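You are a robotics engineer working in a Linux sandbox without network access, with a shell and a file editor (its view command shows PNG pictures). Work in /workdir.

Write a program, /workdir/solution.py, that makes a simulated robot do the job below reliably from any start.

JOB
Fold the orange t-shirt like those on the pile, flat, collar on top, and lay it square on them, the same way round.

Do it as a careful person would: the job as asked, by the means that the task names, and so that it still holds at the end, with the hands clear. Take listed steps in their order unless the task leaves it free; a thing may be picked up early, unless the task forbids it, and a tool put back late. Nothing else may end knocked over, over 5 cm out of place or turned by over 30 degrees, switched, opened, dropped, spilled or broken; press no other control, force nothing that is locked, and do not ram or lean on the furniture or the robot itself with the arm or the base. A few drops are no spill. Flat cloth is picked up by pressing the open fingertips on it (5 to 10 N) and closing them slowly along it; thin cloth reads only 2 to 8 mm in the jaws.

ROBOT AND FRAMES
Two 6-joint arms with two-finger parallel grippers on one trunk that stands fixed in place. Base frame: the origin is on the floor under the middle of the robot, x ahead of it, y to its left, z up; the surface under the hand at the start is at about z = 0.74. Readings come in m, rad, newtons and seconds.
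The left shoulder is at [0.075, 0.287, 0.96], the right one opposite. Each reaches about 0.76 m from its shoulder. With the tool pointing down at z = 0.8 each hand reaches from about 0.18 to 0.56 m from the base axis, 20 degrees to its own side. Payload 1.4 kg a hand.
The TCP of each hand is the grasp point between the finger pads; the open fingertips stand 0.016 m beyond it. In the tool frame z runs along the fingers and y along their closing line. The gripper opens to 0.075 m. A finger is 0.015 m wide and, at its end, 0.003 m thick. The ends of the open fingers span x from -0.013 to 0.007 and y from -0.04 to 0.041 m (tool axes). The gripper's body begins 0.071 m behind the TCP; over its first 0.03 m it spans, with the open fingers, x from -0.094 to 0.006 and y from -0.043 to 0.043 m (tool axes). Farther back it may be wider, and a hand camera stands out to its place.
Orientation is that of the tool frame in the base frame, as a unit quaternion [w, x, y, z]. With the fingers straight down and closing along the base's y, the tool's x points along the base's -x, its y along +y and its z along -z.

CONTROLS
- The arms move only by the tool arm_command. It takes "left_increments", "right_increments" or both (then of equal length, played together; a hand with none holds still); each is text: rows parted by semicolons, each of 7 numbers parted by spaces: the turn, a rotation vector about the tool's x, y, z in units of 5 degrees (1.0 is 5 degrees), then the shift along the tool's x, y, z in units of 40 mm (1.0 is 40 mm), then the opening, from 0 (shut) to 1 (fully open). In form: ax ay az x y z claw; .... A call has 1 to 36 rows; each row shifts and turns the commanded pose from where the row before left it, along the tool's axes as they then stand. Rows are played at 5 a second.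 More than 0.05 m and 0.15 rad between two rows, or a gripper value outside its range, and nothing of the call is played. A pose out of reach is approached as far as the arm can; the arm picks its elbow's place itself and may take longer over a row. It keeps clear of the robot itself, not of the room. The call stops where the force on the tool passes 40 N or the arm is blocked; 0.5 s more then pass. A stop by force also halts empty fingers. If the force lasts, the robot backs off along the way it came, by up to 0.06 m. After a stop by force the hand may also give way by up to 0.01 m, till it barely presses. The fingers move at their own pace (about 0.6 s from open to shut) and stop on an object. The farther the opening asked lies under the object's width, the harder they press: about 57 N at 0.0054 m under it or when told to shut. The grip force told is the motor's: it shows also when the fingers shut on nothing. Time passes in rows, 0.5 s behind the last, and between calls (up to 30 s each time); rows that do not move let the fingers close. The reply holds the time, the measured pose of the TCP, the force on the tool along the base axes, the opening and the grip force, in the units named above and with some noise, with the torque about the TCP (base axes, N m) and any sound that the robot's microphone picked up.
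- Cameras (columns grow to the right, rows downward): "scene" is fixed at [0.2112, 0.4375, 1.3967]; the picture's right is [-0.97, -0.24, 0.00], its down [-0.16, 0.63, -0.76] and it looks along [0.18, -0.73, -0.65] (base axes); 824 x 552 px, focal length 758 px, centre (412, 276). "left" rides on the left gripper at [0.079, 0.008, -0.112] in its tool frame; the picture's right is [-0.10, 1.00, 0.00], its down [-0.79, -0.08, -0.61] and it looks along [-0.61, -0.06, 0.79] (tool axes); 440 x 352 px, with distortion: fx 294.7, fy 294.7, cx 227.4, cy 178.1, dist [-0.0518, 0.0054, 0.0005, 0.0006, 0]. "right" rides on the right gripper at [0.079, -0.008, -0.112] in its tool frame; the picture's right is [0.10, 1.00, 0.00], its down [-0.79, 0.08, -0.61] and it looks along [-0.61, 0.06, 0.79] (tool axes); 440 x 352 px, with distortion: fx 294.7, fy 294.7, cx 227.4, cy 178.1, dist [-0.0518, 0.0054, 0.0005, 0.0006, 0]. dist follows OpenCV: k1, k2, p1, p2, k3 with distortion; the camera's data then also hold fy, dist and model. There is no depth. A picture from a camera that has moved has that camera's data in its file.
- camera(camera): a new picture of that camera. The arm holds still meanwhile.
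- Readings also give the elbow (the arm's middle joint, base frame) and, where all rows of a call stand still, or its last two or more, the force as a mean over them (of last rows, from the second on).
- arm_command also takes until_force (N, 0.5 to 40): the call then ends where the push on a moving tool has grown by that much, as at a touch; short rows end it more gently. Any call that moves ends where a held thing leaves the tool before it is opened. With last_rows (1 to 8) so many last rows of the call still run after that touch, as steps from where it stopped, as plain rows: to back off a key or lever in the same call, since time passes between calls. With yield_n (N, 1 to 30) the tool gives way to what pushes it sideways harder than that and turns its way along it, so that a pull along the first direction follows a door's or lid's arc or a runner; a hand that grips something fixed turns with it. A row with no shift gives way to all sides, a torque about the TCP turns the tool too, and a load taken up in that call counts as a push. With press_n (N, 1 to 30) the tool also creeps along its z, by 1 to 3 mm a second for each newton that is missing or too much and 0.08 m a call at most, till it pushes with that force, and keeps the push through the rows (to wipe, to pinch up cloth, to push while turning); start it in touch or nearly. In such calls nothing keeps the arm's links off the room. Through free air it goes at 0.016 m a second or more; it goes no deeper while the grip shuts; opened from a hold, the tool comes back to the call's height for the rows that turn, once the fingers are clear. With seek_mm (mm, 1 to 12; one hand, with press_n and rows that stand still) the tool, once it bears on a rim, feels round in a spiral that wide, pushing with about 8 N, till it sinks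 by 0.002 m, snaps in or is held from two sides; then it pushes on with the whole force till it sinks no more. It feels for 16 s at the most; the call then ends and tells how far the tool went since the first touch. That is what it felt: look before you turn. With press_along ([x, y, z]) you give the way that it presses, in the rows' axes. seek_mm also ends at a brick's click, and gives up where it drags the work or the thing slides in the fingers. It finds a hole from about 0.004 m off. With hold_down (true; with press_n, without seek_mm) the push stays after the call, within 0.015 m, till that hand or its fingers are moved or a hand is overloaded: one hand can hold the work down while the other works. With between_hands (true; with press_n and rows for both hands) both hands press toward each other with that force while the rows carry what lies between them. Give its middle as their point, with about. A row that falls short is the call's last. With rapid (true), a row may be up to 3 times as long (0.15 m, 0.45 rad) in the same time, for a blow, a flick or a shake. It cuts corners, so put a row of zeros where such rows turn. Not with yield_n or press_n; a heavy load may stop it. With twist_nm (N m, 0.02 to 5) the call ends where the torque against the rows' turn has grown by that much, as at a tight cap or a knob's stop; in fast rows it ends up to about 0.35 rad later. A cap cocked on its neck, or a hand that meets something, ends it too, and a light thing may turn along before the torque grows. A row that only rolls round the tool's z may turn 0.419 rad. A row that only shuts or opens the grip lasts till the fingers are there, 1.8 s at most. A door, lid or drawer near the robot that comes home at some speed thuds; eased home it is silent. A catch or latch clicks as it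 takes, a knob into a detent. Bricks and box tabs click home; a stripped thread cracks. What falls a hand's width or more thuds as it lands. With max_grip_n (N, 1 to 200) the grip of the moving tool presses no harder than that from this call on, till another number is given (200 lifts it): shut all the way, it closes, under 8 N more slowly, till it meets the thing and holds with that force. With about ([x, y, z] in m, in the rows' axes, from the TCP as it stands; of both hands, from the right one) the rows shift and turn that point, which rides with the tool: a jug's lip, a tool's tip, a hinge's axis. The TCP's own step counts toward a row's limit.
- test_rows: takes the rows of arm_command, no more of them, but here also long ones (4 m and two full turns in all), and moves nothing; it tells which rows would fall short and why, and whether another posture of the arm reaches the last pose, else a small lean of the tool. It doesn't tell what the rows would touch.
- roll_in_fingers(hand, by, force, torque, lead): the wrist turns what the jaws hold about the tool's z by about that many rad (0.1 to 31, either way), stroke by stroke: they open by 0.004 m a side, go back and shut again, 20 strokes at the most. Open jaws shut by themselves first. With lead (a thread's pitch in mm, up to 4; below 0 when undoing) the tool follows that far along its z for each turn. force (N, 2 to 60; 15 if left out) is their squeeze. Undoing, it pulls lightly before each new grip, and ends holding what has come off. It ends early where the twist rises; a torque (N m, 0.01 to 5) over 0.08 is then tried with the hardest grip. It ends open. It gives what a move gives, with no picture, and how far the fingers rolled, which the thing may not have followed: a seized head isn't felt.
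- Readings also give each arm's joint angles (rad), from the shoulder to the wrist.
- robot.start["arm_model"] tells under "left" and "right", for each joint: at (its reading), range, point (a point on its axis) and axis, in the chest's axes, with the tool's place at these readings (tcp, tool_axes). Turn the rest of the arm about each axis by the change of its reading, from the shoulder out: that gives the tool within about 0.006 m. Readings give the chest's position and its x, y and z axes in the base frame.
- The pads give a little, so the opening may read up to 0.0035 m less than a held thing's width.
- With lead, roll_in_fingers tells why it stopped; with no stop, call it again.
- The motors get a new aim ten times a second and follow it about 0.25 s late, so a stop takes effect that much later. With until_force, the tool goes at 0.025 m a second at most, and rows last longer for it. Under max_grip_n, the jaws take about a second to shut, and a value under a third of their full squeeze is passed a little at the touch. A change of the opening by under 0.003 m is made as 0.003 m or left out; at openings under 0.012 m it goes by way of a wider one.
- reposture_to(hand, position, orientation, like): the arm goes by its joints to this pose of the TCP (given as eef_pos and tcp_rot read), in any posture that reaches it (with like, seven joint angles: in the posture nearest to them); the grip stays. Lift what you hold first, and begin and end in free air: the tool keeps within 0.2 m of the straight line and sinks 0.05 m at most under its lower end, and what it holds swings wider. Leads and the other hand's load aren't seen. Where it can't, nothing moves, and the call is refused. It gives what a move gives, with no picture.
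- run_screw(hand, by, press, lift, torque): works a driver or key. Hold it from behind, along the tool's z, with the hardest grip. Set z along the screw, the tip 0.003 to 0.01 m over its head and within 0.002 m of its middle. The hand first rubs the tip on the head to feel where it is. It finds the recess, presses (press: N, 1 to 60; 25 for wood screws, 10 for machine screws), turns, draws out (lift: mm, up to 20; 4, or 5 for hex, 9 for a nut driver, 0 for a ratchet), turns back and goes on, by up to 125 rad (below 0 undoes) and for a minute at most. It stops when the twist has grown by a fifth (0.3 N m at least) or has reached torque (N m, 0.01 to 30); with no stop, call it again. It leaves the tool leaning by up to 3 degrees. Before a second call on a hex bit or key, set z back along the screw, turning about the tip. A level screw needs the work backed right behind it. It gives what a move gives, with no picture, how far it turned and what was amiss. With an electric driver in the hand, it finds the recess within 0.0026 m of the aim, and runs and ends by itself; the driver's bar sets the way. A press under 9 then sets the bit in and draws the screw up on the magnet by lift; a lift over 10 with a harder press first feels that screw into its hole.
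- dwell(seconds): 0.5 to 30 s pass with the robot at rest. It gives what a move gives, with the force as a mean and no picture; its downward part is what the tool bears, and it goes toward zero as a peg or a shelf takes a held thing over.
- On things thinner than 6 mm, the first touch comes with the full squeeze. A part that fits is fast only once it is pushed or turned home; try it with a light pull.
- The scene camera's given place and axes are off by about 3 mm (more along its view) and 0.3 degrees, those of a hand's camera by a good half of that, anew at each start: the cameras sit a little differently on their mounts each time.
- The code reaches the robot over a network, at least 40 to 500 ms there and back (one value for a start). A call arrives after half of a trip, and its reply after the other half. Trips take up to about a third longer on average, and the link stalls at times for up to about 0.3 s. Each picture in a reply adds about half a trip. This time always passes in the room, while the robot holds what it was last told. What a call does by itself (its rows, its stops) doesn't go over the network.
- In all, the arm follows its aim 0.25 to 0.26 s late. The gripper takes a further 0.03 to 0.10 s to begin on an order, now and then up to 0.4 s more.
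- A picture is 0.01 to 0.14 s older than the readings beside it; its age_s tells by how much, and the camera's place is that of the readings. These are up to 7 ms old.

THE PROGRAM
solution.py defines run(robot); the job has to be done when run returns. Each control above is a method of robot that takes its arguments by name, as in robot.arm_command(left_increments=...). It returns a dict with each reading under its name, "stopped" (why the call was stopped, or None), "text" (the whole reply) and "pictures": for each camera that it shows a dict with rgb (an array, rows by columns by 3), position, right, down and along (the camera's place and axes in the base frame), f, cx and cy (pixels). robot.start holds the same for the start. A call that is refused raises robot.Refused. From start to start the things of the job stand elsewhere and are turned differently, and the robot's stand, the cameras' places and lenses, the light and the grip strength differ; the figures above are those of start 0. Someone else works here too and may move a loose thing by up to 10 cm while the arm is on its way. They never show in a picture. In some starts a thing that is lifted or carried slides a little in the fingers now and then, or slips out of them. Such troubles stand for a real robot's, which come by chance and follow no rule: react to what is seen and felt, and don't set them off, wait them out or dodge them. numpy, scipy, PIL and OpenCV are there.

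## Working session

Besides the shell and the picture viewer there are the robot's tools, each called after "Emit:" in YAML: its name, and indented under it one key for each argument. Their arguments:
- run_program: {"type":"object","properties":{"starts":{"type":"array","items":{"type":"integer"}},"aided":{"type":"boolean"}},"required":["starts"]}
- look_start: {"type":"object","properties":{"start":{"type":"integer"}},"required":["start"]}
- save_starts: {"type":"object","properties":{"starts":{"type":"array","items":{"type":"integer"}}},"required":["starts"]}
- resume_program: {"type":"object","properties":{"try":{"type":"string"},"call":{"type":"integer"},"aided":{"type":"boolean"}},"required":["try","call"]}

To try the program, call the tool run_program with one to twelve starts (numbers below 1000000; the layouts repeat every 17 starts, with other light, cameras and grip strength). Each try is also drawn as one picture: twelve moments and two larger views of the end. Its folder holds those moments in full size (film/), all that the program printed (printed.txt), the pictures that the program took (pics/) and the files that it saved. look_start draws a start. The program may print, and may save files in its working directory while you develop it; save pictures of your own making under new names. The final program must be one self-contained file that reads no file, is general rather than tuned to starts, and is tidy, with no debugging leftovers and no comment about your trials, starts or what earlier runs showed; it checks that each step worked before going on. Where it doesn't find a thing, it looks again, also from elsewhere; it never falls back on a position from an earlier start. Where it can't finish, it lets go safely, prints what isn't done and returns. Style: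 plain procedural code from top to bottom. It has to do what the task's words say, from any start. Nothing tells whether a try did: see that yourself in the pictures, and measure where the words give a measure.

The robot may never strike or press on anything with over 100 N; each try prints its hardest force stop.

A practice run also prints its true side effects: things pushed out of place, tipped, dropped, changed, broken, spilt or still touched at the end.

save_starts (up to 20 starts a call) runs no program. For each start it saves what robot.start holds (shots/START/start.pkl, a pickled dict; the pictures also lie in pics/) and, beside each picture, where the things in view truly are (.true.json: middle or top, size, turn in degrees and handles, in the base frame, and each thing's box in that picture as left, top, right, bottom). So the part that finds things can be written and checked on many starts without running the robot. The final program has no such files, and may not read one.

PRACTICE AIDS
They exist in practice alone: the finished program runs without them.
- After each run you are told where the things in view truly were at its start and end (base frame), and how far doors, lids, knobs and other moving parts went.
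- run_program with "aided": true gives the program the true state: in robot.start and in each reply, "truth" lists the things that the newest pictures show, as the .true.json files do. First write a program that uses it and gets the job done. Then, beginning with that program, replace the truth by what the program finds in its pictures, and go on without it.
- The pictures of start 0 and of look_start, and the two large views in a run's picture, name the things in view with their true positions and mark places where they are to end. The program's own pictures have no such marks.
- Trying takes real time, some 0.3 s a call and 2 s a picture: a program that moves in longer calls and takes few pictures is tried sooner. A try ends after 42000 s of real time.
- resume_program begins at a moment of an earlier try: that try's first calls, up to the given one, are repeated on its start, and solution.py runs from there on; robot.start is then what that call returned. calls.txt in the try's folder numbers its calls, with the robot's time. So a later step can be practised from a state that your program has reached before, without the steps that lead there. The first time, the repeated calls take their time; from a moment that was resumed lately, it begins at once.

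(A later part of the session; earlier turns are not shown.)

```bash
cd /workdir/dev && cat src/d_job.py
```

```text
# ---------------------------------------------------------------- finding the shirt and the pile

WORK_VIEWS = np.array([(0.45, -0.03), (0.39, -0.1), (0.48, 0.05)])
PILE_VIEWS = np.array([(0.43, 0.4), (0.33, 0.48), (0.52, 0.32), (0.45, 0.1)])


def find_shirt():
    """Find the flat shirt from high and low with both hands' cameras, and set the arms' readings right by it."""
    scene = make_view("scene", state["robot"].start["pictures"]["scene"])
    for target in WORK_VIEWS:
        views = []
        for hand in HANDS:
            park([OTHER[hand]])
            views.append(look_at(hand, target))
            travel({hand: (np.array([0.27, 0.07 * SIDE[hand], 0.96]), tool(0), OPEN)})
            views.append(take_view(hand))
        park()
        frame, _ = search(votes_for(views, orange, CLOTH), SHIRT, np.arange(-180, 180, 4))
        frame, offsets, misses = calibrate(views + [scene], frame)
        note("survey", frame, [round(share_on([miss]), 2) for miss in misses])  #D
        if min(share_on([miss]) for miss in misses[:-1]) > 0.5:
            state["offsets"] = offsets
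            return {"form": "flat", "frame": frame, "outline": SHIRT}
        scene = take_view("scene")
    raise Trouble("the orange t-shirt is not found lying flat")


def find_again(frame):
    """Tell how far the shirt, last seen at frame, has been folded, and where it lies."""
    for target in WORK_VIEWS:
        views = look_with_both(target)
        votes = votes_for(views, orange, CLOTH)
        found = {form: search_form(votes, form, np.degrees(frame[2]) + np.arange(-24, 25, 3)) for form in FORMS}
        note("forms", np.array([area for _, area in found.values()]))  #D
        form = max(found, key=lambda name: found[name][1])
        shirt = fit_form(views, form, np.r_[found[form][0][:3], frame[3]])
        if shirt["match"] > 0.45:
            shirt["frame"][2] += np.pi * (form == "folded")
            return shirt
    raise Trouble("the shirt is out of shape")


def print_share(view, colour, frame, height):
    """How much of the place where a folded shirt has its print, toward the fold, is not of the shirt's colour."""
    spots = placed(np.mgrid[-0.065:-0.012:0.005, -0.015:0.016:0.005].reshape(2, -1).T, frame)
    found, shown = colour_at(view, colour, spots, height)
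    return np.mean(shown & ~found)


def find_folded(colour, targets, near, raised_at):
    """Look down on one target after the other for a folded shirt, and once more if it lies not so near to the target.

    raised_at(place) tells how far above the table it would lie there. Returns None if it is not found.
    """
    for target in targets:
        for again in (False, True):
            view = look_at("left", target)
            frame, area = search_form(votes_for([view], colour, TABLE + 0.03), "folded", np.arange(-90, 90, 4))
            if area < 0.005 or again or np.linalg.norm(frame[:2] - target) < near:
                break
            target = frame[:2]
        if area > 0.02:
            raised = raised_at(frame[:2])
            fits = [fit_form([view], "folded", frame + [0, 0, k * np.pi / 2, 0], colour, raised) for k in range(4)]
            shares = [print_share(view, colour, fit["frame"], TABLE + 0.02 + raised) for fit in fits]
            found = fits[np.argmax(shares)]
            found["frame"][2] = wrapped(found["frame"][2])
            note("folded", found["frame"], round(found["match"], 2), np.array(shares))  #D
            if found["match"] > 0.35 and max(shares) > 0.15:
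                return found | {"seen at": target, "raised": raised}
    return None


def find_pile():
    targets = [state["pile"]["seen at"], *PILE_VIEWS] if "pile" in state else PILE_VIEWS
    pile = find_folded(blue, targets, 0.025, lambda place: PILE_TOP - TABLE - 0.02)
    if pile is None:
        raise Trouble("the pile is not found")
    state["pile"] = pile
    return pile


def find_folded_shirt(target):
    def raised_at(place):
        return (PILE_TOP - TABLE) * (np.linalg.norm(place - state["pile"]["frame"][:2]) < 0.12)

    shirt = find_folded(orange, [target, WORK_VIEWS[2], state["pile"]["seen at"]], 0.1, raised_at)
    if shirt is None:
        raise Trouble("the shirt is not found neatly folded")
    return shirt


def check_place(view, thing, colour, height, least):
    """Make sure that a folded shirt still fills its place in the view, and nothing else of its colour shows."""
    votes = votes_for([view], colour, height)
    inside = (np.abs(within(GRID, thing["frame"])) < thing["outline"][2]).all(-1) & (votes != 0)
    note("place", (np.sum(inside & (votes > 0)) + 10) / (np.sum(inside | (votes > 0)) + 10))  #D
    if np.sum(inside & (votes > 0)) + 10 < least * (np.sum(inside | (votes > 0)) + 10):
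        raise Trouble("a shirt is no longer where it was seen")


# ---------------------------------------------------------------- folding

# Places (along, across) by which a side can be taken, the best first.
HEM_HOLDS = [(0.014, 0.158), (0.026, 0.158), (0.038, 0.158), (0.05, 0.158)]
SLEEVE_HOLDS = [(0.376, 0.251), (0.345, 0.233), (0.4, 0.222), (0.315, 0.214), (0.42, 0.188)]


def choose_hold(hand, holds, frame, side, lean):
    """The first of these places that the hand can reach, and the pinch for it."""
    for along, across in holds:
        wish = placed([along, side * across], frame), np.degrees(frame[2]) - 90 * side
        with suppress(Trouble):
            return (along, across), plan_pinches({hand: wish}, 0.045, lean)[hand]
    raise Trouble(f"the shirt is out of the {hand} hand's reach")


def fold_side(shirt, side, goal, half_width):
    """Take a side by hem corner and cuff, draw the shirt to the goal frame, and lay that side over."""
    far, near = HANDS[::side]
    frame, yaw = shirt["frame"], np.degrees(goal[2])
    held, grasps = {}, {}
    held[far], grasps[far] = choose_hold(far, SLEEVE_HOLDS, frame, side, 0.5)

    def arc(hand, share, at=goal, taut=0.0):
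        along, across = held[hand]
        radius, angle = across - half_width - 0.0025 + TAPER[side] * (0.45 - along), np.pi * share
        inward = radius * (1 - np.cos(angle) - taut)
        landing = 0.012 if hand == near else 0.014 + 0.006 * (side < 0)
        height = TABLE + 0.008 + (landing - 0.008) * share + (0.9 if hand == near else 0.8) * radius * np.sin(angle)
        axes = grasps[hand]["axes"] if hand == far else tool(yaw, 22, yaw + 90 * side)
        return np.r_[placed([along + TAPER[side] * inward, side * (across - inward)], at), height], axes, 0.0

    fixed = (20, 20, 20)
    waiting = np.r_[placed([0.33, 0], frame)[0], 0.4 * side, 0.86], tool(0, 25), 0.045
    corner = np.r_[placed([0.014, 0.18 * side], frame), TABLE + 0.04]
    past_stand = np.maximum(corner, [0.215, -1, 0]), tool(yaw, -28), 0.045
    ready = poses_for({near: (past_stand[0] + 0.04 * UP, *past_stand[1:])}) | poses_for({far: waiting})
    travel(ready)
    move(plan({near: [past_stand] * 2}))
    settle(near, shirt)
    held[near], grasps[near] = choose_hold(near, HEM_HOLDS[min(state["repeats"] // 2, 2):], frame, side, 3.5)
    move({near: hover(grasps[near])})
    pinch({near: grasps[near]}, 0.006)
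    aside = poses_for({near: arc(near, 0.08, frame), far: goal_over(grasps[far], 0.026)}, {far: fixed})[near]
    above = poses_for({far: goal_over(grasps[far], 0.07)})[far]
    move({near: [pinch_pose(grasps[near], TABLE + 0.01, 0.0), aside],
          far: [ready[far]] * 2 + [above] + hover(grasps[far])})
    check_hold([near])
    settle(far, shirt)
    pinch({far: grasps[far]}, back=0.005)
    if np.any(goal != frame):
        move(plan({hand: [arc(hand, 0.1, frame)] + [arc(hand, 0.2, frame + f * (goal - frame), 0.08 * f)
                                                    for f in np.linspace(0, 1, 6)] for hand in held}), 0.03)
        check_hold(HANDS)
        show()  #D
        shares = np.linspace(0.3, 1, 7)
    else:
        shares = np.linspace(0, 1, 9)[1:]
    move(plan({hand: [arc(hand, share) for share in shares] for hand in held}), 0.035)
    for hand in held:
        make_up_lag(hand)
    move(plan({hand: brush_off(*arc(hand, 1)[:2], heading(yaw - 90 * side)) for hand in held}))


def work_frame(frame):
    """Where the flat shirt is drawn to, as far as a pull on its left side can: straight ahead and near."""
    if frame[1] + 0.3 * frame[2] > -0.02:
        return frame
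    nearest = placed(SHIRT[[0, -1]], frame)[:, 0].min()
    sideways = -frame[1]
    along = np.clip(max(0.225, nearest - 0.012) - frame[0], -0.6 * max(sideways, 0), 0.2 * max(sideways, 0))
    return np.array([frame[0] + along, 0, 0, frame[3]])


def fold_in_half(shirt):
    """Take the shoulders and roll the upper half low over the lower one, so that the sleeves stay inside.

    The upper half is laid a little to the left, as drawing the shirt on to the pile will shift it back.
    """
    frame, yaw = shirt["frame"], np.degrees(shirt["frame"][2])
    held = {hand: shirt["outline"][corner] - [0.018, 0.032 * SIDE[hand]] for hand, corner in zip(HANDS, (2, -3))}
    wishes = {hand: (placed(held[hand], frame), yaw + 180 + 45 * SIDE[hand]) for hand in HANDS}
    grasps = plan_pinches(wishes, 0.055, 0, (2, 8, 0.5))
    start, end, aside = held["left"][0], 0.05, shirt["outline"][-1, 1] - shirt["outline"][-3, 1] + 0.008
    way = [(start - 0.002, 0.02, 0), (start - 0.015, 0.05, 0.05), (start - 0.05, 0.075, 0.2), (start - 0.1, 0.085, 0.4),
           (start - 0.155, 0.085, 0.6), (start - 0.21, 0.085, 0.8), (start - 0.26, 0.085, 0.9),
           (end + 0.1, 0.075, 1), (end + 0.05, 0.06, 1), (end + 0.015, 0.04, 1), (end, 0.02, 1)]

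    def goal(hand, along, height, turned):
        across = held[hand][1] + 0.004 * SIDE[hand] * min(1, 3 * turned) + aside * turned
        axes = tool(yaw - SIDE[hand] * (45 + 90 * turned), 40 - 25 * turned)
        return np.r_[placed([along, across], frame), TABLE + height], axes, 0.0

    travel(poses_for({hand: goal_over(grasps[hand], 0.07) for hand in HANDS}))
    move({hand: hover(grasps[hand], 0.032) for hand in HANDS})
    for hand in HANDS:
        settle(hand, shirt, 0.012)
    pinch(grasps, 0.009, 0.014)
    move({hand: [pinch_pose(grasps[hand], TABLE, 0.0)] for hand in HANDS})
    paths = plan({hand: [goal(hand, *point) for point in way]
                  + brush_off(*goal(hand, *way[-1])[:2], heading(yaw + 180 - 60 * SIDE[hand]))
                  for hand in HANDS}, smooth=4)
    move({hand: path[:len(way)] for hand, path in paths.items()}, 0.035)
    for hand in HANDS:
        make_up_lag(hand)
    move({hand: path[len(way):] for hand, path in paths.items()})


# ---------------------------------------------------------------- moving the folded shirt

HEM_RANGE = 0.168, 0.225
UPRIGHT = {"left": (8, 4, 1)}


def slide(way, surface, lengthwise):
    """Press the left hand's open fingertips on the shirt, and lead them through (x, y, turn in rad) points.

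    As far as the wrist allows, the fingertips stand side by side across the shirt, clear of its collar.
    """
    way = np.array(way)
    rolls = way[:, 2] - np.radians([bearing(point[:2] - shoulder("left")[:2]) for point in way])
    easiest, slack = -(rolls.max() + rolls.min()) / 2, max(0.0, 1.7 - np.ptp(rolls) / 2)
    yaws = np.degrees(way[:, 2] + easiest + np.clip(wrapped(2 * (lengthwise - easiest)) / 2, -slack, slack))

    def goal(k, height):
        return np.r_[way[k, :2], surface + height], tool(yaws[k]), OPEN

    travel(poses_for({"left": goal(0, 0.11)}))
    move(plan({"left": [goal(0, 0.06)] * 2}, UPRIGHT))
    make_up_lag("left")
    move(plan({"left": [goal(0, height) for height in (0.04, 0.02, 0.008, 0.002)]}, UPRIGHT))
    move(plan({"left": [goal(k, 0.002) for k in range(1, len(way))]}, UPRIGHT), 0.025)
    move(plan({"left": [goal(-1, height) for height in (0.05, 0.11)]}, UPRIGHT))


def slide_strip(frame):
    """Slide the shirt lengthwise by its leading part, till both its hem and its shoulders are within reach."""
    far = np.clip(frame[0], HEM_RANGE[0] + 0.02, HEM_RANGE[1] - 0.011) - frame[0]
    start = placed([0.3 if far > 0 else 0.14, 0], frame)
    shift = (far + 0.008 * np.sign(far)) * heading(np.degrees(frame[2]))[:2]
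    slide([np.r_[start + share * shift, 0] for share in (0, 0.5, 1)], TABLE - 0.002, frame[2])


def slide_folded(frame, goal, firmer):
    """Slide and turn the folded shirt on the table; a large turn is made where the table has room for it.

    The lower half lags in a turn, so the hand turns too far and comes back with the upper half.
    """
    angle = wrapped(goal[2] - frame[2])
    beyond = angle + np.clip(angle, -0.16, 0.16)
    points = [np.r_[frame[:2], 0], np.r_[goal[:2], beyond], np.r_[goal[:2], angle + 0.2 * (beyond - angle)]]
    if abs(angle) > np.pi / 4:
        points.insert(1, np.array([0.42, 0.02, beyond]))
    way = [points[0]]
        count = int(max(np.linalg.norm(b[:2] - a[:2]) / 0.025, abs(b[2] - a[2]) / 0.14)) + 1
        way += list(np.linspace(a, b, count + 1)[1:])
    slide(way, TABLE - 0.003 - firmer, frame[2])


def even_up(pile):
    """Nudge the pile's right side with leaning fingers, so that its top shirt has no overhang for cloth to catch on."""
    yaw, spot = np.degrees(pile["frame"][2]), placed([0, -pile["outline"][1, 1] - 0.035], pile["frame"])
    goals = [(np.r_[spot, TABLE + height], tool(yaw - 93, 20), OPEN) for height in (0.13, 0.06, 0.008)]
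    high, over, low = plan({"left": goals}, UPRIGHT)["left"]
    travel({"left": high})
    move({"left": [over] * 2})
    check_place(take_view("left"), pile, blue, PILE_TOP - 0.008, 0.2)
    piles("before")  #D
    make_up_lag("left")
    move({"left": [low] + [(low[0] + 0.025 * heading(yaw + 90), *low[1:])] * 2}, 0.008)
    note("even", within(tip_of(true_pose("left")), pile["frame"]), tip_of(true_pose("left"))[2] - TABLE, pile["outline"][1, 1])  #D
    move({"left": [low, over, high]})


def left_lying(shirt):
    """Whether a layer still shows on the table where the shirt's left edge has been picked up."""
    spots = np.mgrid[0.02:0.07:0.005, -0.032:-0.015:0.002].reshape(2, -1).T + shirt["outline"][1]
    found, _ = colour_at(take_view("left"), orange, placed(spots, shirt["frame"]), CLOTH)
    note("lying", found.mean())  #D
    return found.mean() > 0.5


def overhangs(pile):
    """How far the held shirt has dragged the pile's top shirt along, and how far it still hangs over the pile."""
    view, half, steps = take_view("left"), pile["outline"][1, 1], np.arange(-0.035, 0.055, 0.0005)

    def edge_beyond(side, votes):
        spots = np.stack(np.meshgrid(np.arange(0, 0.051, 0.01), side * (half + steps), indexing="ij"), -1)
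        where, shown = pixels_of(view, np.dstack([placed(spots, pile["frame"]), np.full(spots.shape[:2], PILE_TOP)]))
        return np.median(steps[(votes[where] * shown).cumsum(1).argmax(1)])

    held = orange(view["rgb"])
    dragged = edge_beyond(1, np.where(blue(view["rgb"]), 1, held - 1)) + 0.005
    hanging = edge_beyond(-1, 2 * held - 1) - 0.011
    note("off", "slide", round(dragged, 3), "hang", round(hanging, 3)); tell("s30", None)  #D
    return max(dragged, 0), max(hanging, 0)


def draw_on_pile(shirt, pile):
    """Pinch the edge that faces the pile, draw the shirt steeply up on to the pile and lay it down about its far edge.

    Hanging free, the shirt would fall open. The pinch lies toward the collar, or the hem's corner would get tucked
    under; so the shirt trails the hand a little aslant. It is set right only once it lies nearly flat, when it no
    longer drags the shirt under it.
    """
    frame, place, half = shirt["frame"], pile["frame"], shirt["outline"][1, 1]
    yaw, repeats = np.degrees(place[2]), min(state["repeats"], 2)
    held = np.array([0.02, half - 0.055 - 0.002 * repeats])
    grasp = plan_pinches({"left": (placed(held, frame), np.degrees(frame[2]) - 90)}, OPEN, 4)["left"]
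    start, radius = within(grasp["spot"], place), half + held[1] + 0.01
    line = held[0] - 0.015 - 0.025 * wrapped(frame[2] - place[2])

    def goal(across, height, lean=0):
        along = np.interp(across, [start[1] + 0.015, start[1] + 0.08, 0, 0.07], [start[0], line, line, held[0] - 0.001])
        return np.r_[placed([along, across], place), TABLE + height], tool(yaw, lean, yaw + 90), 0.0

    way = [(start[1] - 0.01, 0.045), (start[1] - 0.01, 0.08), (start[1] + 0.005, 0.115, 6),
           (-0.17, radius - 0.036, 12), (-0.095, radius - 0.023, 15), (-0.072, radius - 0.017, 15),
           (-0.041, radius + 0.01, 15), (-0.031, radius + 0.015, 15), (-0.02, radius + 0.014, 15)]
    firm = {"left": (4, 1, 1)}
    path = plan({"left": [goal(*point) for point in way]}, firm)["left"]
    travel(poses_for({"left": goal_over(grasp, 0.11)}))
    move({"left": hover(grasp, 0.05)})
    view = take_view("left")
    piles("after"); tell("start", None)  #D
    check_place(view, shirt, orange, TABLE + 0.012, 0.68)
    check_place(view, pile, blue, PILE_TOP - 0.008, 0.45)
    pinch({"left": grasp}, 0.065 * np.sum((grasp["spot"] - shoulder("left")[:2]) ** 2) - 0.004)
    move({"left": [pinch_pose(grasp, TABLE + 0.015, 0.0)] + path[:2] + path[1:2]}, 0.02)
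    note("gap", gap_of("left"))  #D
    if gap_of("left") < 0.0055 - 0.001 * repeats or left_lying(shirt):
        move({"left": [path[0]] + [pinch_pose(grasp, TABLE + 0.015, gap) for gap in (0.0, 0.05, 0.05)]}, 0.02)
        raise Trouble("the left hand has not got all layers of the shirt")
    move({"left": path[2:5]}, 0.012)
    move({"left": path[5:]}, 0.007)
    check_hold(["left"])

    def lay(slope, drawn, lean=0):
        out, height = radius * heading(slope)[:2]
        return goal(drawn - half + out, 0.045 + height, lean)

    move(plan({"left": [lay(54, -0.009, 14), lay(48, -0.008, 11), lay(40, -0.006, 6), lay(30, -0.001)]}, firm), 0.006)
    pile["dragged"], hanging = overhangs(pile)
    farther = min(0.002 + 0.6 * (pile["dragged"] + hanging), 0.024)
    down = [lay(18, 0.003 + 0.5 * farther), lay(8, 0.004 + farther), lay(2, 0.004 + farther)]
    move(plan({"left": down}, firm), 0.006)
    tip, axes, _ = down[-1]
    move(plan({"left": [(tip + 0.024 * heading(yaw + 90) + high * UP, axes, 0.052) for high in (0, 0.005, 0.03, 0.08)]},
              firm), 0.03)


def pat_flat(shirt):
    """Press down the puffed fold, and the hump that the pinch has left, with the open fingertips."""
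    frame, (length, width) = shirt["frame"], shirt["outline"][2]
    spots = [(0.025 - length, across, OPEN) for across in (-0.04, 0, 0.04)]
    spots += [(along, width - 0.045, 0.03) for along in (-0.015, 0.02, 0.055)]

    def goal(along, across, gap, height):
        return np.r_[placed([along, across], frame), PILE_TOP + height], tool(np.degrees(frame[2])), gap

    heights = 0.075, 0.04, 0.016, 0.004, 0.004, 0.035, 0.075
    travel(poses_for({"left": goal(*spots[0], 0.13)}))
    move(plan({"left": [goal(*spots[0], 0.08)] * 2}, UPRIGHT))
    make_up_lag("left")
    for spot in spots:
        move(plan({"left": [goal(*spot, height) for height in heights]}, UPRIGHT))
        if spot in (spots[2], spots[4]): tell("top")  #D


# ---------------------------------------------------------------- the job

def offset_from(frame, goal):
    """How far a frame lies off a goal: along it, across it, and in degrees."""
    return np.r_[within(frame, goal), np.degrees(wrapped(frame[2] - goal[2]))]


def attempt(step, *arguments):
    """Do a step; if it fails, let go, so that the next look tells what is left to do."""
    try:
        step(*arguments)
        state["repeats"] = 0
    except Trouble as trouble:
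        print(f"Trying again: {trouble}.")
        state["repeats"] += 1
        let_go()


def fold(shirt, half_width):
    """Fold in the left side, the right side and the upper half; a look after each step tells which is next."""
    for _ in range(10):
        state["shirt"] = shirt  #D
        frame = shirt["frame"]
        if shirt["form"] == "flat":
            attempt(fold_side, shirt, 1, work_frame(frame), half_width)
        elif shirt["form"] == "half":
            attempt(fold_side, shirt, -1, frame, half_width)
        elif not HEM_RANGE[0] < frame[0] < HEM_RANGE[1]:
            attempt(slide_strip, frame)
        else:
            attempt(fold_in_half, shirt)
        shirt = find_again(frame)
        show()  #D
        if shirt["form"] == "folded":
            return shirt
    raise Trouble("the folds keep failing")


def beside(pile, table):
    """The frame next to the pile from which the shirt is drawn on to it; table holds the x of its two edges."""
    frame = np.r_[placed([0, -0.28], pile["frame"]), pile["frame"][2:]]
    corners = placed(pile["outline"], frame)[:, 0]
    shift = max(0.0, table[0] - 0.025 - corners.min()) + min(0.0, table[1] - corners.max())
    return np.r_[placed([shift / np.cos(frame[2]), 0], frame), frame[2:]]


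def lay_on_pile(shirt, table):
    """Slide the folded shirt beside the pile, the same way round, and draw it on to the pile."""
    slides = 0
    for _ in range(10):
        state["shirt"] = shirt  #D
        pile = find_pile()
        goal = beside(pile, table)
        off = np.abs(offset_from(shirt["frame"], goal))
        note("stage", offset_from(shirt["frame"], goal))  #D
        if (off > np.array([0.02, 0.018, 5]) + min(slides, 2) * np.array([0.01, 0.004, 7])).any():
            attempt(slide_folded, shirt["frame"], goal, 0.002 * min(slides, 2))
            shirt, slides = find_folded_shirt(goal[:2]), slides + 1
        else:
            attempt(draw_on_pile, shirt, pile)
            shirt = find_folded_shirt(goal[:2] if state["repeats"] else pile["seen at"])
        if shirt["raised"]:
            tell("top", None)  #D
            return shirt
    raise Trouble("the shirt does not get on to the pile")


def check_square(shirt, pile):
    """Compare the shirt's edges, size and way round with those of the shirt under it."""
    along, across, degrees = offset_from(shirt["frame"], pile["frame"])
    note("off", "pile", offset_from(shirt["frame"], pile["frame"]), shirt["outline"][2] * 2); tell("end", None)  #D
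    across = max(abs(across), abs(across - pile.get("dragged", 0)))
    larger = shirt["outline"][2] - pile["outline"][2]
    worst = np.max([np.abs([along, across]) + np.abs(larger), 2 * np.abs(larger)])
    if worst > 0.025 or abs(degrees) > 12:
        raise Trouble(f"it is off by up to {100 * worst:.1f} cm and {abs(degrees):.0f} degrees")


def run(robot):
    begin(robot)
    undone = "the t-shirt is neither folded nor on the pile"
    try:
        shirt = find_shirt()
        reach = placed(SHIRT, shirt["frame"])[:, 0]
        table = reach.min() - 0.035, reach.max() + 0.07
        half_width = np.clip(find_pile()["outline"][1, 1] - 0.003, 0.096, 0.104)
        park()
        state.update(half_width=half_width, table=table)  #D
        shirt = fold(shirt, half_width)
        undone = "the folded t-shirt does not lie square on the pile"
        attempt(even_up, find_pile())
        pat_flat(lay_on_pile(shirt, table))
        check_square(find_folded_shirt(state["pile"]["seen at"]), state["pile"])
        print("The t-shirt lies folded on the pile.")
    except (Trouble, robot.Refused) as trouble:
        print(f"Not done: {undone} ({trouble}).")
        with suppress(Trouble, robot.Refused):
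            let_go()
```

```bash
cd /workdir/dev && cat src/a_arm.py src/c_cloth.py
```

```text
"""Fold the orange t-shirt and lay it square on the pile.

Both hands fold in its left side, its right side and its upper half. The left hand then evens up the pile's side,
slides the shirt beside it, turned the pile's way round, draws it on to the pile and pats it flat. A look after each
step tells what comes next.
"""
from contextlib import suppress

import cv2
import numpy as np
from scipy.linalg import block_diag
from scipy.spatial.transform import Rotation

HANDS = ("left", "right")
SIDE = {"left": 1, "right": -1}
OTHER = {"left": "right", "right": "left"}
TABLE = 0.74
PILE_TOP = TABLE + 0.041
OPEN = 0.075
UP = np.array([0.0, 0.0, 1.0])

state = {}


class Trouble(Exception):
    """A step has failed; the text tells what is not done."""


# ---------------------------------------------------------------- geometry

def turn(vector):
    return Rotation.from_rotvec(vector).as_matrix()


def heading(degrees):
    return np.array([np.cos(np.radians(degrees)), np.sin(np.radians(degrees)), 0.0])


def bearing(vector):
    return np.degrees(np.arctan2(vector[1], vector[0]))


def wrapped(angle):
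    return (angle + np.pi) % (2 * np.pi) - np.pi


def unit(vector):
    return vector / (np.linalg.norm(vector, axis=-1, keepdims=True) + 1e-12)


def tool(yaw, tilt=0.0, toward=None):
    """Fingers down and closing across the heading yaw; their tips lean by tilt toward a heading."""
    axis = heading((yaw if toward is None else toward) - 90)
    return turn(np.radians(tilt) * axis) @ turn(np.radians(yaw) * UP) @ np.diag([-1.0, 1.0, -1.0])


def placed(outline, frame):
    """An outline's points on the table for a frame (x, y, yaw in rad, scale)."""
    c, s = np.cos(frame[2]), np.sin(frame[2])
    return frame[:2] + frame[3] * np.asarray(outline) @ np.array([[c, s], [-s, c]])


def within(points, frame):
    """Points on the table as along and across a frame."""
    return placed(np.asarray(points)[..., :2] - frame[:2], np.array([0, 0, -frame[2], 1]))


def blend(a, b, share):
    return a @ turn(share * Rotation.from_matrix(a.T @ b).as_rotvec())


# ---------------------------------------------------------------- the arms' build

UPPER_ARM, FOREARM, FOREARM_BEND = 0.264, 0.2523, 0.2409
WRIST, HAND_LENGTH, HAND_OFFSET = 0.074, 0.1664, 0.0439
# Balls that stand for the hand: x, y, z (tool axes), radius, and the way that they follow the opening.
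HAND_BALLS = np.array([[x, s * y, z, radius, s * follows] for s in (-1, 1) for x, y, z, radius, follows in (
    (0.003, 0.002, 0.011, 0.01, 0.5), (-0.002, 0.018, -0.02, 0.012, 0.5), (-0.062, 0.023, -0.057, 0.008, 0.5),
    (-0.004, 0.051, -0.053, 0.014, 0), (-0.085, 0.051, -0.068, 0.012, 0))]
    + [[-0.05, 0, -0.11, 0.028, 0], [-0.046, 0, -0.17, 0.036, 0],
       [0.089, 0, -0.125, 0.012, 0], [0.028, 0, -0.115, 0.013, 0]])
FINGERTIPS = [0, 5]
SAG = np.array([0, 0.01, 0, 0.025, 0, 0])
STAND_FRONT, STAND_TOP = 0.163, 0.864
WALL_RANGE = 0.56, 0.69


def shoulder(hand):
    return np.array([0.06, 0.3 * SIDE[hand], 0.96])


def joints(hand, position, axes):
    """Joint angles for tool poses, and how far the elbow has to stretch."""
    x, y, z = axes[..., 0], axes[..., 1], axes[..., 2]
    wrist = position - HAND_LENGTH * z - HAND_OFFSET * x - shoulder(hand)
    swing = np.arctan2(wrist[..., 1], wrist[..., 0])
    c, s = np.cos(swing), np.sin(swing)
    pitch = np.arctan2(-z[..., 2], z[..., 0] * c + z[..., 1] * s)
    yaw = np.arcsin(np.clip(z[..., 1] * c - z[..., 0] * s, -1, 1))
    back = np.stack([np.sin(pitch) * c, np.sin(pitch) * s, np.cos(pitch)], -1)
    roll = np.arctan2((y * back).sum(-1), -(x * back).sum(-1))
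    out = np.hypot(wrist[..., 0], wrist[..., 1]) - 0.02 - WRIST * np.cos(pitch)
    high = wrist[..., 2] + WRIST * np.sin(pitch)
    stretch = np.hypot(out, high)
    span, rise = np.clip(stretch, 0.05, UPPER_ARM + FOREARM - 1e-6), np.arctan2(high, out)
    upper = rise + np.arccos(np.clip((UPPER_ARM ** 2 + span ** 2 - FOREARM ** 2) / (2 * UPPER_ARM * span), -1, 1))
    fore = rise - np.arccos(np.clip((FOREARM ** 2 + span ** 2 - UPPER_ARM ** 2) / (2 * FOREARM * span), -1, 1))
    fore = fore - FOREARM_BEND
    return np.stack([swing, np.pi / 2 - upper, upper - fore, pitch + fore, yaw, roll], -1), stretch


def links_of(hand, angles):
    """The places of shoulder, elbow and wrist, the way the wrist points, and the normal of the arm's plane."""
    swing, lift, elbow, pitch = (angles[..., k, None] for k in range(4))
    out = np.cos(swing) * [1, 0, 0] + np.sin(swing) * [0, 1, 0]
    upper = np.pi / 2 - lift
    fore = upper - elbow
    ways = [np.cos(a) * out + np.sin(a) * UP for a in (upper, fore + FOREARM_BEND, fore - pitch)]
    root = shoulder(hand) + 0.02 * out
    bend = root + UPPER_ARM * ways[0]
    return root, bend, bend + FOREARM * ways[1], ways[2], np.cross(UP, out)


def tool_pose(hand, angles):
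    """Tool poses for joint angles."""
    _, _, wrist, way, across = links_of(hand, angles)
    yaw, roll = angles[..., 4, None], angles[..., 5, None]
    back = np.cross(way, across)
    z = np.cos(yaw) * way + np.sin(yaw) * across
    x = -np.cos(roll) * back + np.sin(roll) * np.cross(back, z)
    return wrist + WRIST * way + HAND_LENGTH * z + HAND_OFFSET * x, np.stack([x, np.cross(z, x), z], -1)


def balls_of(hand, position, axes, gap):
    """Centres and radii of balls that fill the hand and the arm, for true poses, as the controller sees them."""
    angles = joints(hand, position - state["local"][hand], axes)[0] - state["offsets"][hand]
    position, axes = tool_pose(hand, angles)
    local = HAND_BALLS[:, :3] + np.multiply.outer(gap, HAND_BALLS[:, 4:] * [0, 1, 0])
    root, bend, wrist, way, across = links_of(hand, angles)
    arm = [(wrist, 0.03), (wrist + WRIST * way + 0.063 * np.cross(way, across), 0.036), (bend, 0.07)]
    arm += [(bend + f * (wrist - bend), 0.045) for f in (0.25, 0.5, 0.75)]
    arm += [(bend + f * (root - bend), 0.045) for f in (0.25, 0.5)]
    centres = np.concatenate([position[..., None, :] + np.einsum("...ij,...kj->...ki", axes, local),
                              np.stack([centre for centre, _ in arm], -2)], -2)
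    return centres, np.r_[HAND_BALLS[:, 3], [radius for _, radius in arm]]


def overlaps(a, b):
    """By how many metres each pair from two sets of balls is closer than it should be."""
    apart = np.linalg.norm(a[0][..., :, None, :] - b[0][..., None, :, :], axis=-1)
    return (0.018 + a[1][:, None] + b[1] - apart).reshape(*apart.shape[:-2], -1)


def shifted(hand, position, axes, offsets):
    """The pose that results when the joints stand off by these angles."""
    angles = joints(hand, position, axes)[0]
    (p0, r0), (p1, r1) = tool_pose(hand, angles), tool_pose(hand, angles + offsets)
    return position + p1 - p0, r1 @ np.swapaxes(r0, -1, -2) @ axes


def strains(hand, position, axes, gap):
    """By how many metres true poses overstep the arm's reach, its joints' ends, the stand, table, pile and wall."""
    angles, stretch = joints(hand, position - state["local"][hand], axes)
    angles = angles - state["offsets"][hand]
    centres, radii = balls = balls_of(hand, position, axes, gap)
    front, top = centres[..., 0] - STAND_FRONT - 0.004, centres[..., 2] - STAND_TOP - 0.009
    stand = np.where((front > 0) & (top > 0), np.hypot(front, top), np.maximum(front, top))
    table = np.delete(TABLE - 0.004 + radii - centres[..., 2], FINGERTIPS, -1)
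    if "pile" in state:
        beyond = np.abs(within(centres[..., :len(HAND_BALLS), :], state["pile"]["frame"])) - state["pile"]["outline"][2]
        beyond = np.concatenate([beyond, centres[..., :len(HAND_BALLS), 2:] - PILE_TOP], -1)
        clear = np.linalg.norm(np.maximum(beyond, 0), axis=-1) + np.minimum(beyond.max(-1), 0)
        wall = np.clip(state["pile"]["frame"][1] + 0.19, *WALL_RANGE)
        table = np.concatenate([table, HAND_BALLS[:, 3] - 0.004 - clear, centres[..., 1] + radii - wall], -1)
    reach = np.stack([0.19 - stretch, stretch - 0.508, 0.2 * (-1.2 - angles[..., 1])], -1)
    return np.concatenate([reach, 0.2 * (np.abs(angles[..., 3:]) - [1.5, 1.45, 2.0]), radii - stand, table], -1), balls


def tcp_for(tip, axes, gap=0.0):
    """The TCP that puts the middle between the fingertips over tip, their lowest corner at its height."""
    lever = axes @ np.array([-0.003, 0, 0.016])
    lever[..., 2] -= 0.01 * np.abs(axes[..., 2, 0]) + (gap / 2 + 0.002) * np.abs(axes[..., 2, 1])
    return tip - lever


def tip_of(pose):
    return pose[0] - tcp_for(np.zeros(3), pose[1], pose[2])


def plan(goals, weights=None, smooth=1.0):
    """Poses for each hand's list of (tip, axes, gap) goals, turned no more than reach and room call for.

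    A hand's weights tell how much a turn about the vertical, the tool's x and the tool's y is shunned.
    """
    hands, count = list(goals), max(len(path) for path in goals.values())
    tips, wanted, gaps = ({hand: np.array([path[min(k, len(path) - 1)][part] for k in range(count)])
                           for hand, path in goals.items()} for part in range(3))
    size = 3 * len(hands)

    def poses_of(turns):
        poses, shape = {}, (*turns.shape[:-1], 3, 3)
        for k, hand in enumerate(hands):
            yaw, lean, tilt = (turn((turns[..., 3 * k + i, None] * axis).reshape(-1, 3)).reshape(shape)
                               for i, axis in enumerate((UP, [1, 0, 0], [0, 1, 0])))
            axes = yaw @ wanted[hand] @ lean @ tilt
            poses[hand] = tcp_for(tips[hand], axes, gaps[hand]), axes, gaps[hand]
        return poses

    def faults_of(turns):
        faults, balls = zip(*[strains(hand, *pose) for hand, pose in poses_of(turns).items()])
        return np.concatenate(faults + ((overlaps(*balls),) if len(balls) == 2 else ()), -1)

    prior = np.kron(np.eye(count), np.diag(np.ravel([(weights or {}).get(hand, (1, 1, 1)) for hand in hands]) ** 2))
    steps = np.kron(np.diff(np.eye(count), axis=0), np.eye(size))
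    prior = prior + smooth ** 2 * steps.T @ steps
    turns = np.zeros((count, size))
    for round_ in range(45):
        faults = faults_of(turns + 1e-4 * np.eye(size + 1, size, -1)[:, None])
        softness = 0.0012 + 0.01 * 0.85 ** round_
        costs = 0.15 * np.logaddexp(0, faults / softness)
        slopes = (costs[1:] - costs[0]) / 1e-4
        normal = prior + block_diag(*np.einsum("ink,jnk->nij", slopes, slopes))
        step = -np.linalg.solve(normal, prior @ turns.ravel() + np.einsum("ink,nk->ni", slopes, costs[0]).ravel())
        turns += 0.6 * step.reshape(count, size) / max(1, np.abs(step).max() / 0.25)
    worst = faults_of(turns).max(-1)
    if worst.max() > 0.004:
        places = ", ".join(f"{hand} hand at {tips[hand][worst.argmax()].round(2)}" for hand in hands)
        raise Trouble(f"out of reach: {places}")
    return {hand: list(zip(*poses)) for hand, poses in poses_of(turns).items()}


# ---------------------------------------------------------------- moving

def read_pose(hand):
    w, x, y, z = state["reply"][hand + "_tcp_rot"]
    return np.array(state["reply"][hand + "_eef_pos"]), Rotation.from_quat([x, y, z, w]).as_matrix()


def gap_of(hand):
    return state["reply"][hand + "_finger_gap"]


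def true_pose(hand):
    position, axes = shifted(hand, *read_pose(hand), state["offsets"][hand])
    return position + state["local"][hand], axes, gap_of(hand)


def to_command(hand, pose):
    position, axes = shifted(hand, pose[0] - state["local"][hand], pose[1], -state["offsets"][hand])
    return position + state["push"][hand], axes, pose[2]


def aim_of(hand):
    """The true pose that the hand was last sent to."""
    position, axes, gap = state["command"][hand]
    position, axes = shifted(hand, position - state["push"][hand], axes, state["offsets"][hand])
    return position + state["local"][hand], axes, gap


def rows_between(a, b, step):
    angle = Rotation.from_matrix(a[1].T @ b[1]).magnitude()
    return max(1, int(np.ceil(max(np.linalg.norm(b[0] - a[0]) / step, angle / 0.145) - 0.02)))


def move(paths, step=0.04):
    """Lead the hands through their lists of true poses (TCP, axes, gap), in step with each other."""
    length = max(len(path) for path in paths.values())
    poses = {hand: [state["command"][hand]] for hand in paths}
    for k in range(length):
        goals = {hand: to_command(hand, path[min(k, len(path) - 1)]) for hand, path in paths.items()}
        count = max(rows_between(poses[hand][-1], goals[hand], step) for hand in paths)
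        for hand, b in goals.items():
            a = poses[hand][-1]
            poses[hand] += [(a[0] + (b[0] - a[0]) * f, blend(a[1], b[1], f), a[2] + (b[2] - a[2]) * f)
                            for f in np.arange(1, count + 1) / count]
    for first in range(0, len(next(iter(poses.values()))) - 1, 36):
        parts = {hand: poses[hand][first:first + 37] for hand in paths}
        rows = {hand + "_increments": ";".join(map(row_text, part, part[1:])) for hand, part in parts.items()}
        state["command"] |= {hand: part[-1] for hand, part in parts.items()}  #D
        reply = state["reply"] = state["robot"].arm_command(**rows)
        state["command"] |= {hand: part[-1] for hand, part in parts.items()}
        short = max(np.linalg.norm(read_pose(hand)[0] - state["command"][hand][0]) for hand in paths)
        if reply["stopped"] or ("out of reach" in reply["text"] and short > 0.02):
            for hand in paths:
                state["command"][hand] = (*read_pose(hand), state["command"][hand][2])
            raise Trouble(f"the arm fell short of its way ({reply['stopped'] or 'out of reach'})")


def row_text(a, b):
    angles = np.degrees(Rotation.from_matrix(a[1].T @ b[1]).as_rotvec()) / 5
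    shift = a[1].T @ (b[0] - a[0]) / 0.04
    return " ".join(f"{value:.5f}" for value in (*angles, *shift, np.clip(b[2] / OPEN, 0, 1)))


def travel(goals):
    """Take empty hands to these poses by evenly turning joints, keeping them off the table."""
    paths = {}
    for hand, goal in goals.items():
        state["local"][hand], state["push"][hand] = np.zeros(3), np.zeros(3)
        start = aim_of(hand)
        a, b = joints(hand, *start[:2])[0], joints(hand, *goal[:2])[0]
        positions, axes = tool_pose(hand, a + (b - a) * np.linspace(0, 1, 121)[1:-1, None])
        positions[:, 2] = np.maximum(positions[:, 2], min(start[0][2], goal[0][2], 0.9))
        paths[hand] = [start] + [(p, r, goal[2]) for p, r in zip(positions, axes)] + [goal]
    keep = [0]
    for k in range(1, 120):
        if any(rows_between(path[keep[-1]], path[k + 1], 0.045) > 1 for path in paths.values()):
            keep.append(k)
    move({hand: [path[k] for k in keep[1:] + [120]] for hand, path in paths.items()}, 0.048)


def parked(hand):
    return np.array([0.3, 0.45 * SIDE[hand], 0.95]), tool(20 * SIDE[hand], 15), OPEN


def park(hands=HANDS):
    away = [hand for hand in hands if np.linalg.norm(aim_of(hand)[0] - parked(hand)[0]) > 0.03]
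    if away:
        travel({hand: parked(hand) for hand in away})


def begin(robot):
    state.update(robot=robot, reply=robot.start, offsets={}, local={}, push={}, command={}, repeats=0)
    for hand in HANDS:
        state["offsets"][hand] = SAG.copy()
        state["local"][hand], state["push"][hand] = np.zeros(3), np.zeros(3)
        state["command"][hand] = (*read_pose(hand), min(gap_of(hand), OPEN))


# ---------------------------------------------------------------- handling cloth

def plan_pinches(wishes, gap, lean=0.0, weights=(1, 8, 0.7)):
    """Pinches of edges for (spot, inward heading) wishes: one finger stands on spot, the other one closes toward it.

    Leaning outward, the hand puts more of its push on the outer finger. A repeated step leans a little differently.
    """
    goals, lean = {}, lean + (0, -2, 2)[state["repeats"] % 3]
    for hand, (spot, inward) in wishes.items():
        easy = 0.6 * bearing(spot - shoulder(hand)[:2])
        axes = tool(easy + (inward - easy) % 180 - 90, lean, inward)
        goals[hand] = [(np.r_[spot, TABLE + height] - heading(inward) * opening / 2, axes, opening)
                       for height, opening in ((0.04, gap), (-0.005, gap), (-0.005, 0.0))]
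    grasps = {}
    for hand, poses in plan(goals, dict.fromkeys(goals, weights), 20).items():
        spot, inward = wishes[hand]
        axes = poses[1][1]
        across = unit(axes[:, 1] * [1, 1, 0]) * np.sign(axes[:, 1] @ heading(inward))
        grasps[hand] = {"spot": np.array(spot), "axes": axes, "across": across, "gap": gap,
                        "outward": unit(spot - shoulder(hand)[:2])}
        log("   pinch", hand, np.round(spot, 3), "change", round(bearing(across) - inward), "lean", np.degrees(axes[2, 1]).round(), "tilt", np.degrees(np.arcsin(axes[2, 0])).round())  #D
    return grasps


def pinch_pose(grasp, height, gap=None, back=0.0):
    gap = grasp["gap"] if gap is None else gap
    tip = np.r_[grasp["spot"] - back * grasp["outward"], height] - grasp["across"] * gap / 2
    return tcp_for(tip, grasp["axes"], gap), grasp["axes"], gap


def goal_over(grasp, height):
    return tip_of(pinch_pose(grasp, TABLE + height)), grasp["axes"], grasp["gap"]


def poses_for(goals, weights=None):
    return {hand: path[0] for hand, path in plan({hand: [goal] for hand, goal in goals.items()}, weights).items()}


def hover(grasp, height=0.026):
    return [pinch_pose(grasp, TABLE + height)] * 2


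def make_up_lag(hand):
    state["push"][hand] = state["command"][hand][0] - read_pose(hand)[0]


def settle(hand, shirt, spread=0.02):
    """Close over an edge of the shirt, see by how much the hand is off the place where it is thought to be."""
    view = take_view(hand)
    edges, height = edges_of(view, orange(view["rgb"]), 3), FORMS[shirt["form"]][2]
    near = np.linalg.norm(on_plane(edges[0], camera_pose(view), height)[0] - true_pose(hand)[0][:2], axis=1) < 0.11
    edges, outline = (edges[0][near], edges[1][near]), placed(shirt["outline"], shirt["frame"])
    error, misses = fit_edges([edges], lambda x: ([camera_pose(view, error=x)], outline),
                              np.array([0.008] * 3 + [spread, spread, 0.0005]), height, 0.03)
    note("settle", hand, (error[3:5] * 1000).round(), round(share_on(misses), 2), len(misses[0]))  #D
    if len(misses[0]) < 25 or share_on(misses) < 0.4 or np.linalg.norm(error[3:]) > 0.055 * share_on(misses):
        raise Trouble(f"the shirt's edge is not under the {hand} hand")
    state["local"][hand] = error[3:]


def pinch(grasps, press=0.005, back=0.0):
    """From hovering, press the open fingertips on the table, and shut them with the inner one staying where it is.

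    The fingertips of a stretched arm creep outward under the push; they are held back by so much.
    """
    feeling = dict(grasps)
    for hand in grasps:
        make_up_lag(hand)
    move({hand: [pinch_pose(grasp, TABLE + z, None, back / 3) for z in (0.012, 0.003, -0.004)]
          for hand, grasp in grasps.items()})
    for depth in (0.004, 0.009, 0.014, 0.019):
        for hand in list(feeling):
            height = tip_of(true_pose(hand))[2] - TABLE
            log("   touch", hand, round(height * 1000, 1), depth)  #D
            if height + depth > 0.004:
                state["local"][hand][2] += 0.001 - height
                state["push"][hand][2] = np.clip(state["push"][hand][2], -0.004, 0)
                del feeling[hand]
        if not feeling:
            break
        move({hand: [pinch_pose(grasp, TABLE - depth - 0.005, None, back / 3)] for hand, grasp in feeling.items()})
    move({hand: [pinch_pose(grasp, TABLE - press, grasp["gap"] * (1 - shut), back * min(1, 0.5 + shut))
                 for shut in np.r_[np.linspace(0, 1, 8), 1]] for hand, grasp in grasps.items()})
    for hand in grasps:
        state["push"][hand] = np.zeros(3)
    check_hold(grasps, 0.0011)


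def check_hold(hands, least=0.0007):
    for hand in hands:
        if gap_of(hand) < least:
            raise Trouble(f"the {hand} hand has no hold of the shirt")


def brush_off(tip, axes, onward):
    """Goals that let go at tip and stroke the pinched bit of cloth flat on the way out, rising clear of the stand."""
    return [(np.maximum(tip + onward * far + UP * high, [STAND_FRONT + 0.06 if high > 0.01 else 0, -1, 0]), axes, 0.014)
            for far, high in ((0, 0), (0, 0), (0.015, 0.002), (0.03, 0.005), (0.036, 0.03), (0.036, 0.07))]


def let_go():
    """Open the hands where they are, raise those that are low, and take them aside."""
    for hand in HANDS:
        state["push"][hand] = np.zeros(3)
        position, axes, held = true_pose(hand)
        if position[2] < 0.9:
            gap, eased = max(held, 0.03), position + 0.004 * UP
            clear = np.maximum(tip_of((position, axes, gap)) + 0.09 * UP, [0.24, -1, 0])
            with suppress(Trouble):
                move({hand: [(eased, axes, held)] + [(eased, axes, gap)] * 3 + [(position + 0.03 * UP, axes, gap)]})
            with suppress(Trouble):
                move(plan({hand: [(clear, axes, gap)]}))
    park()
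```

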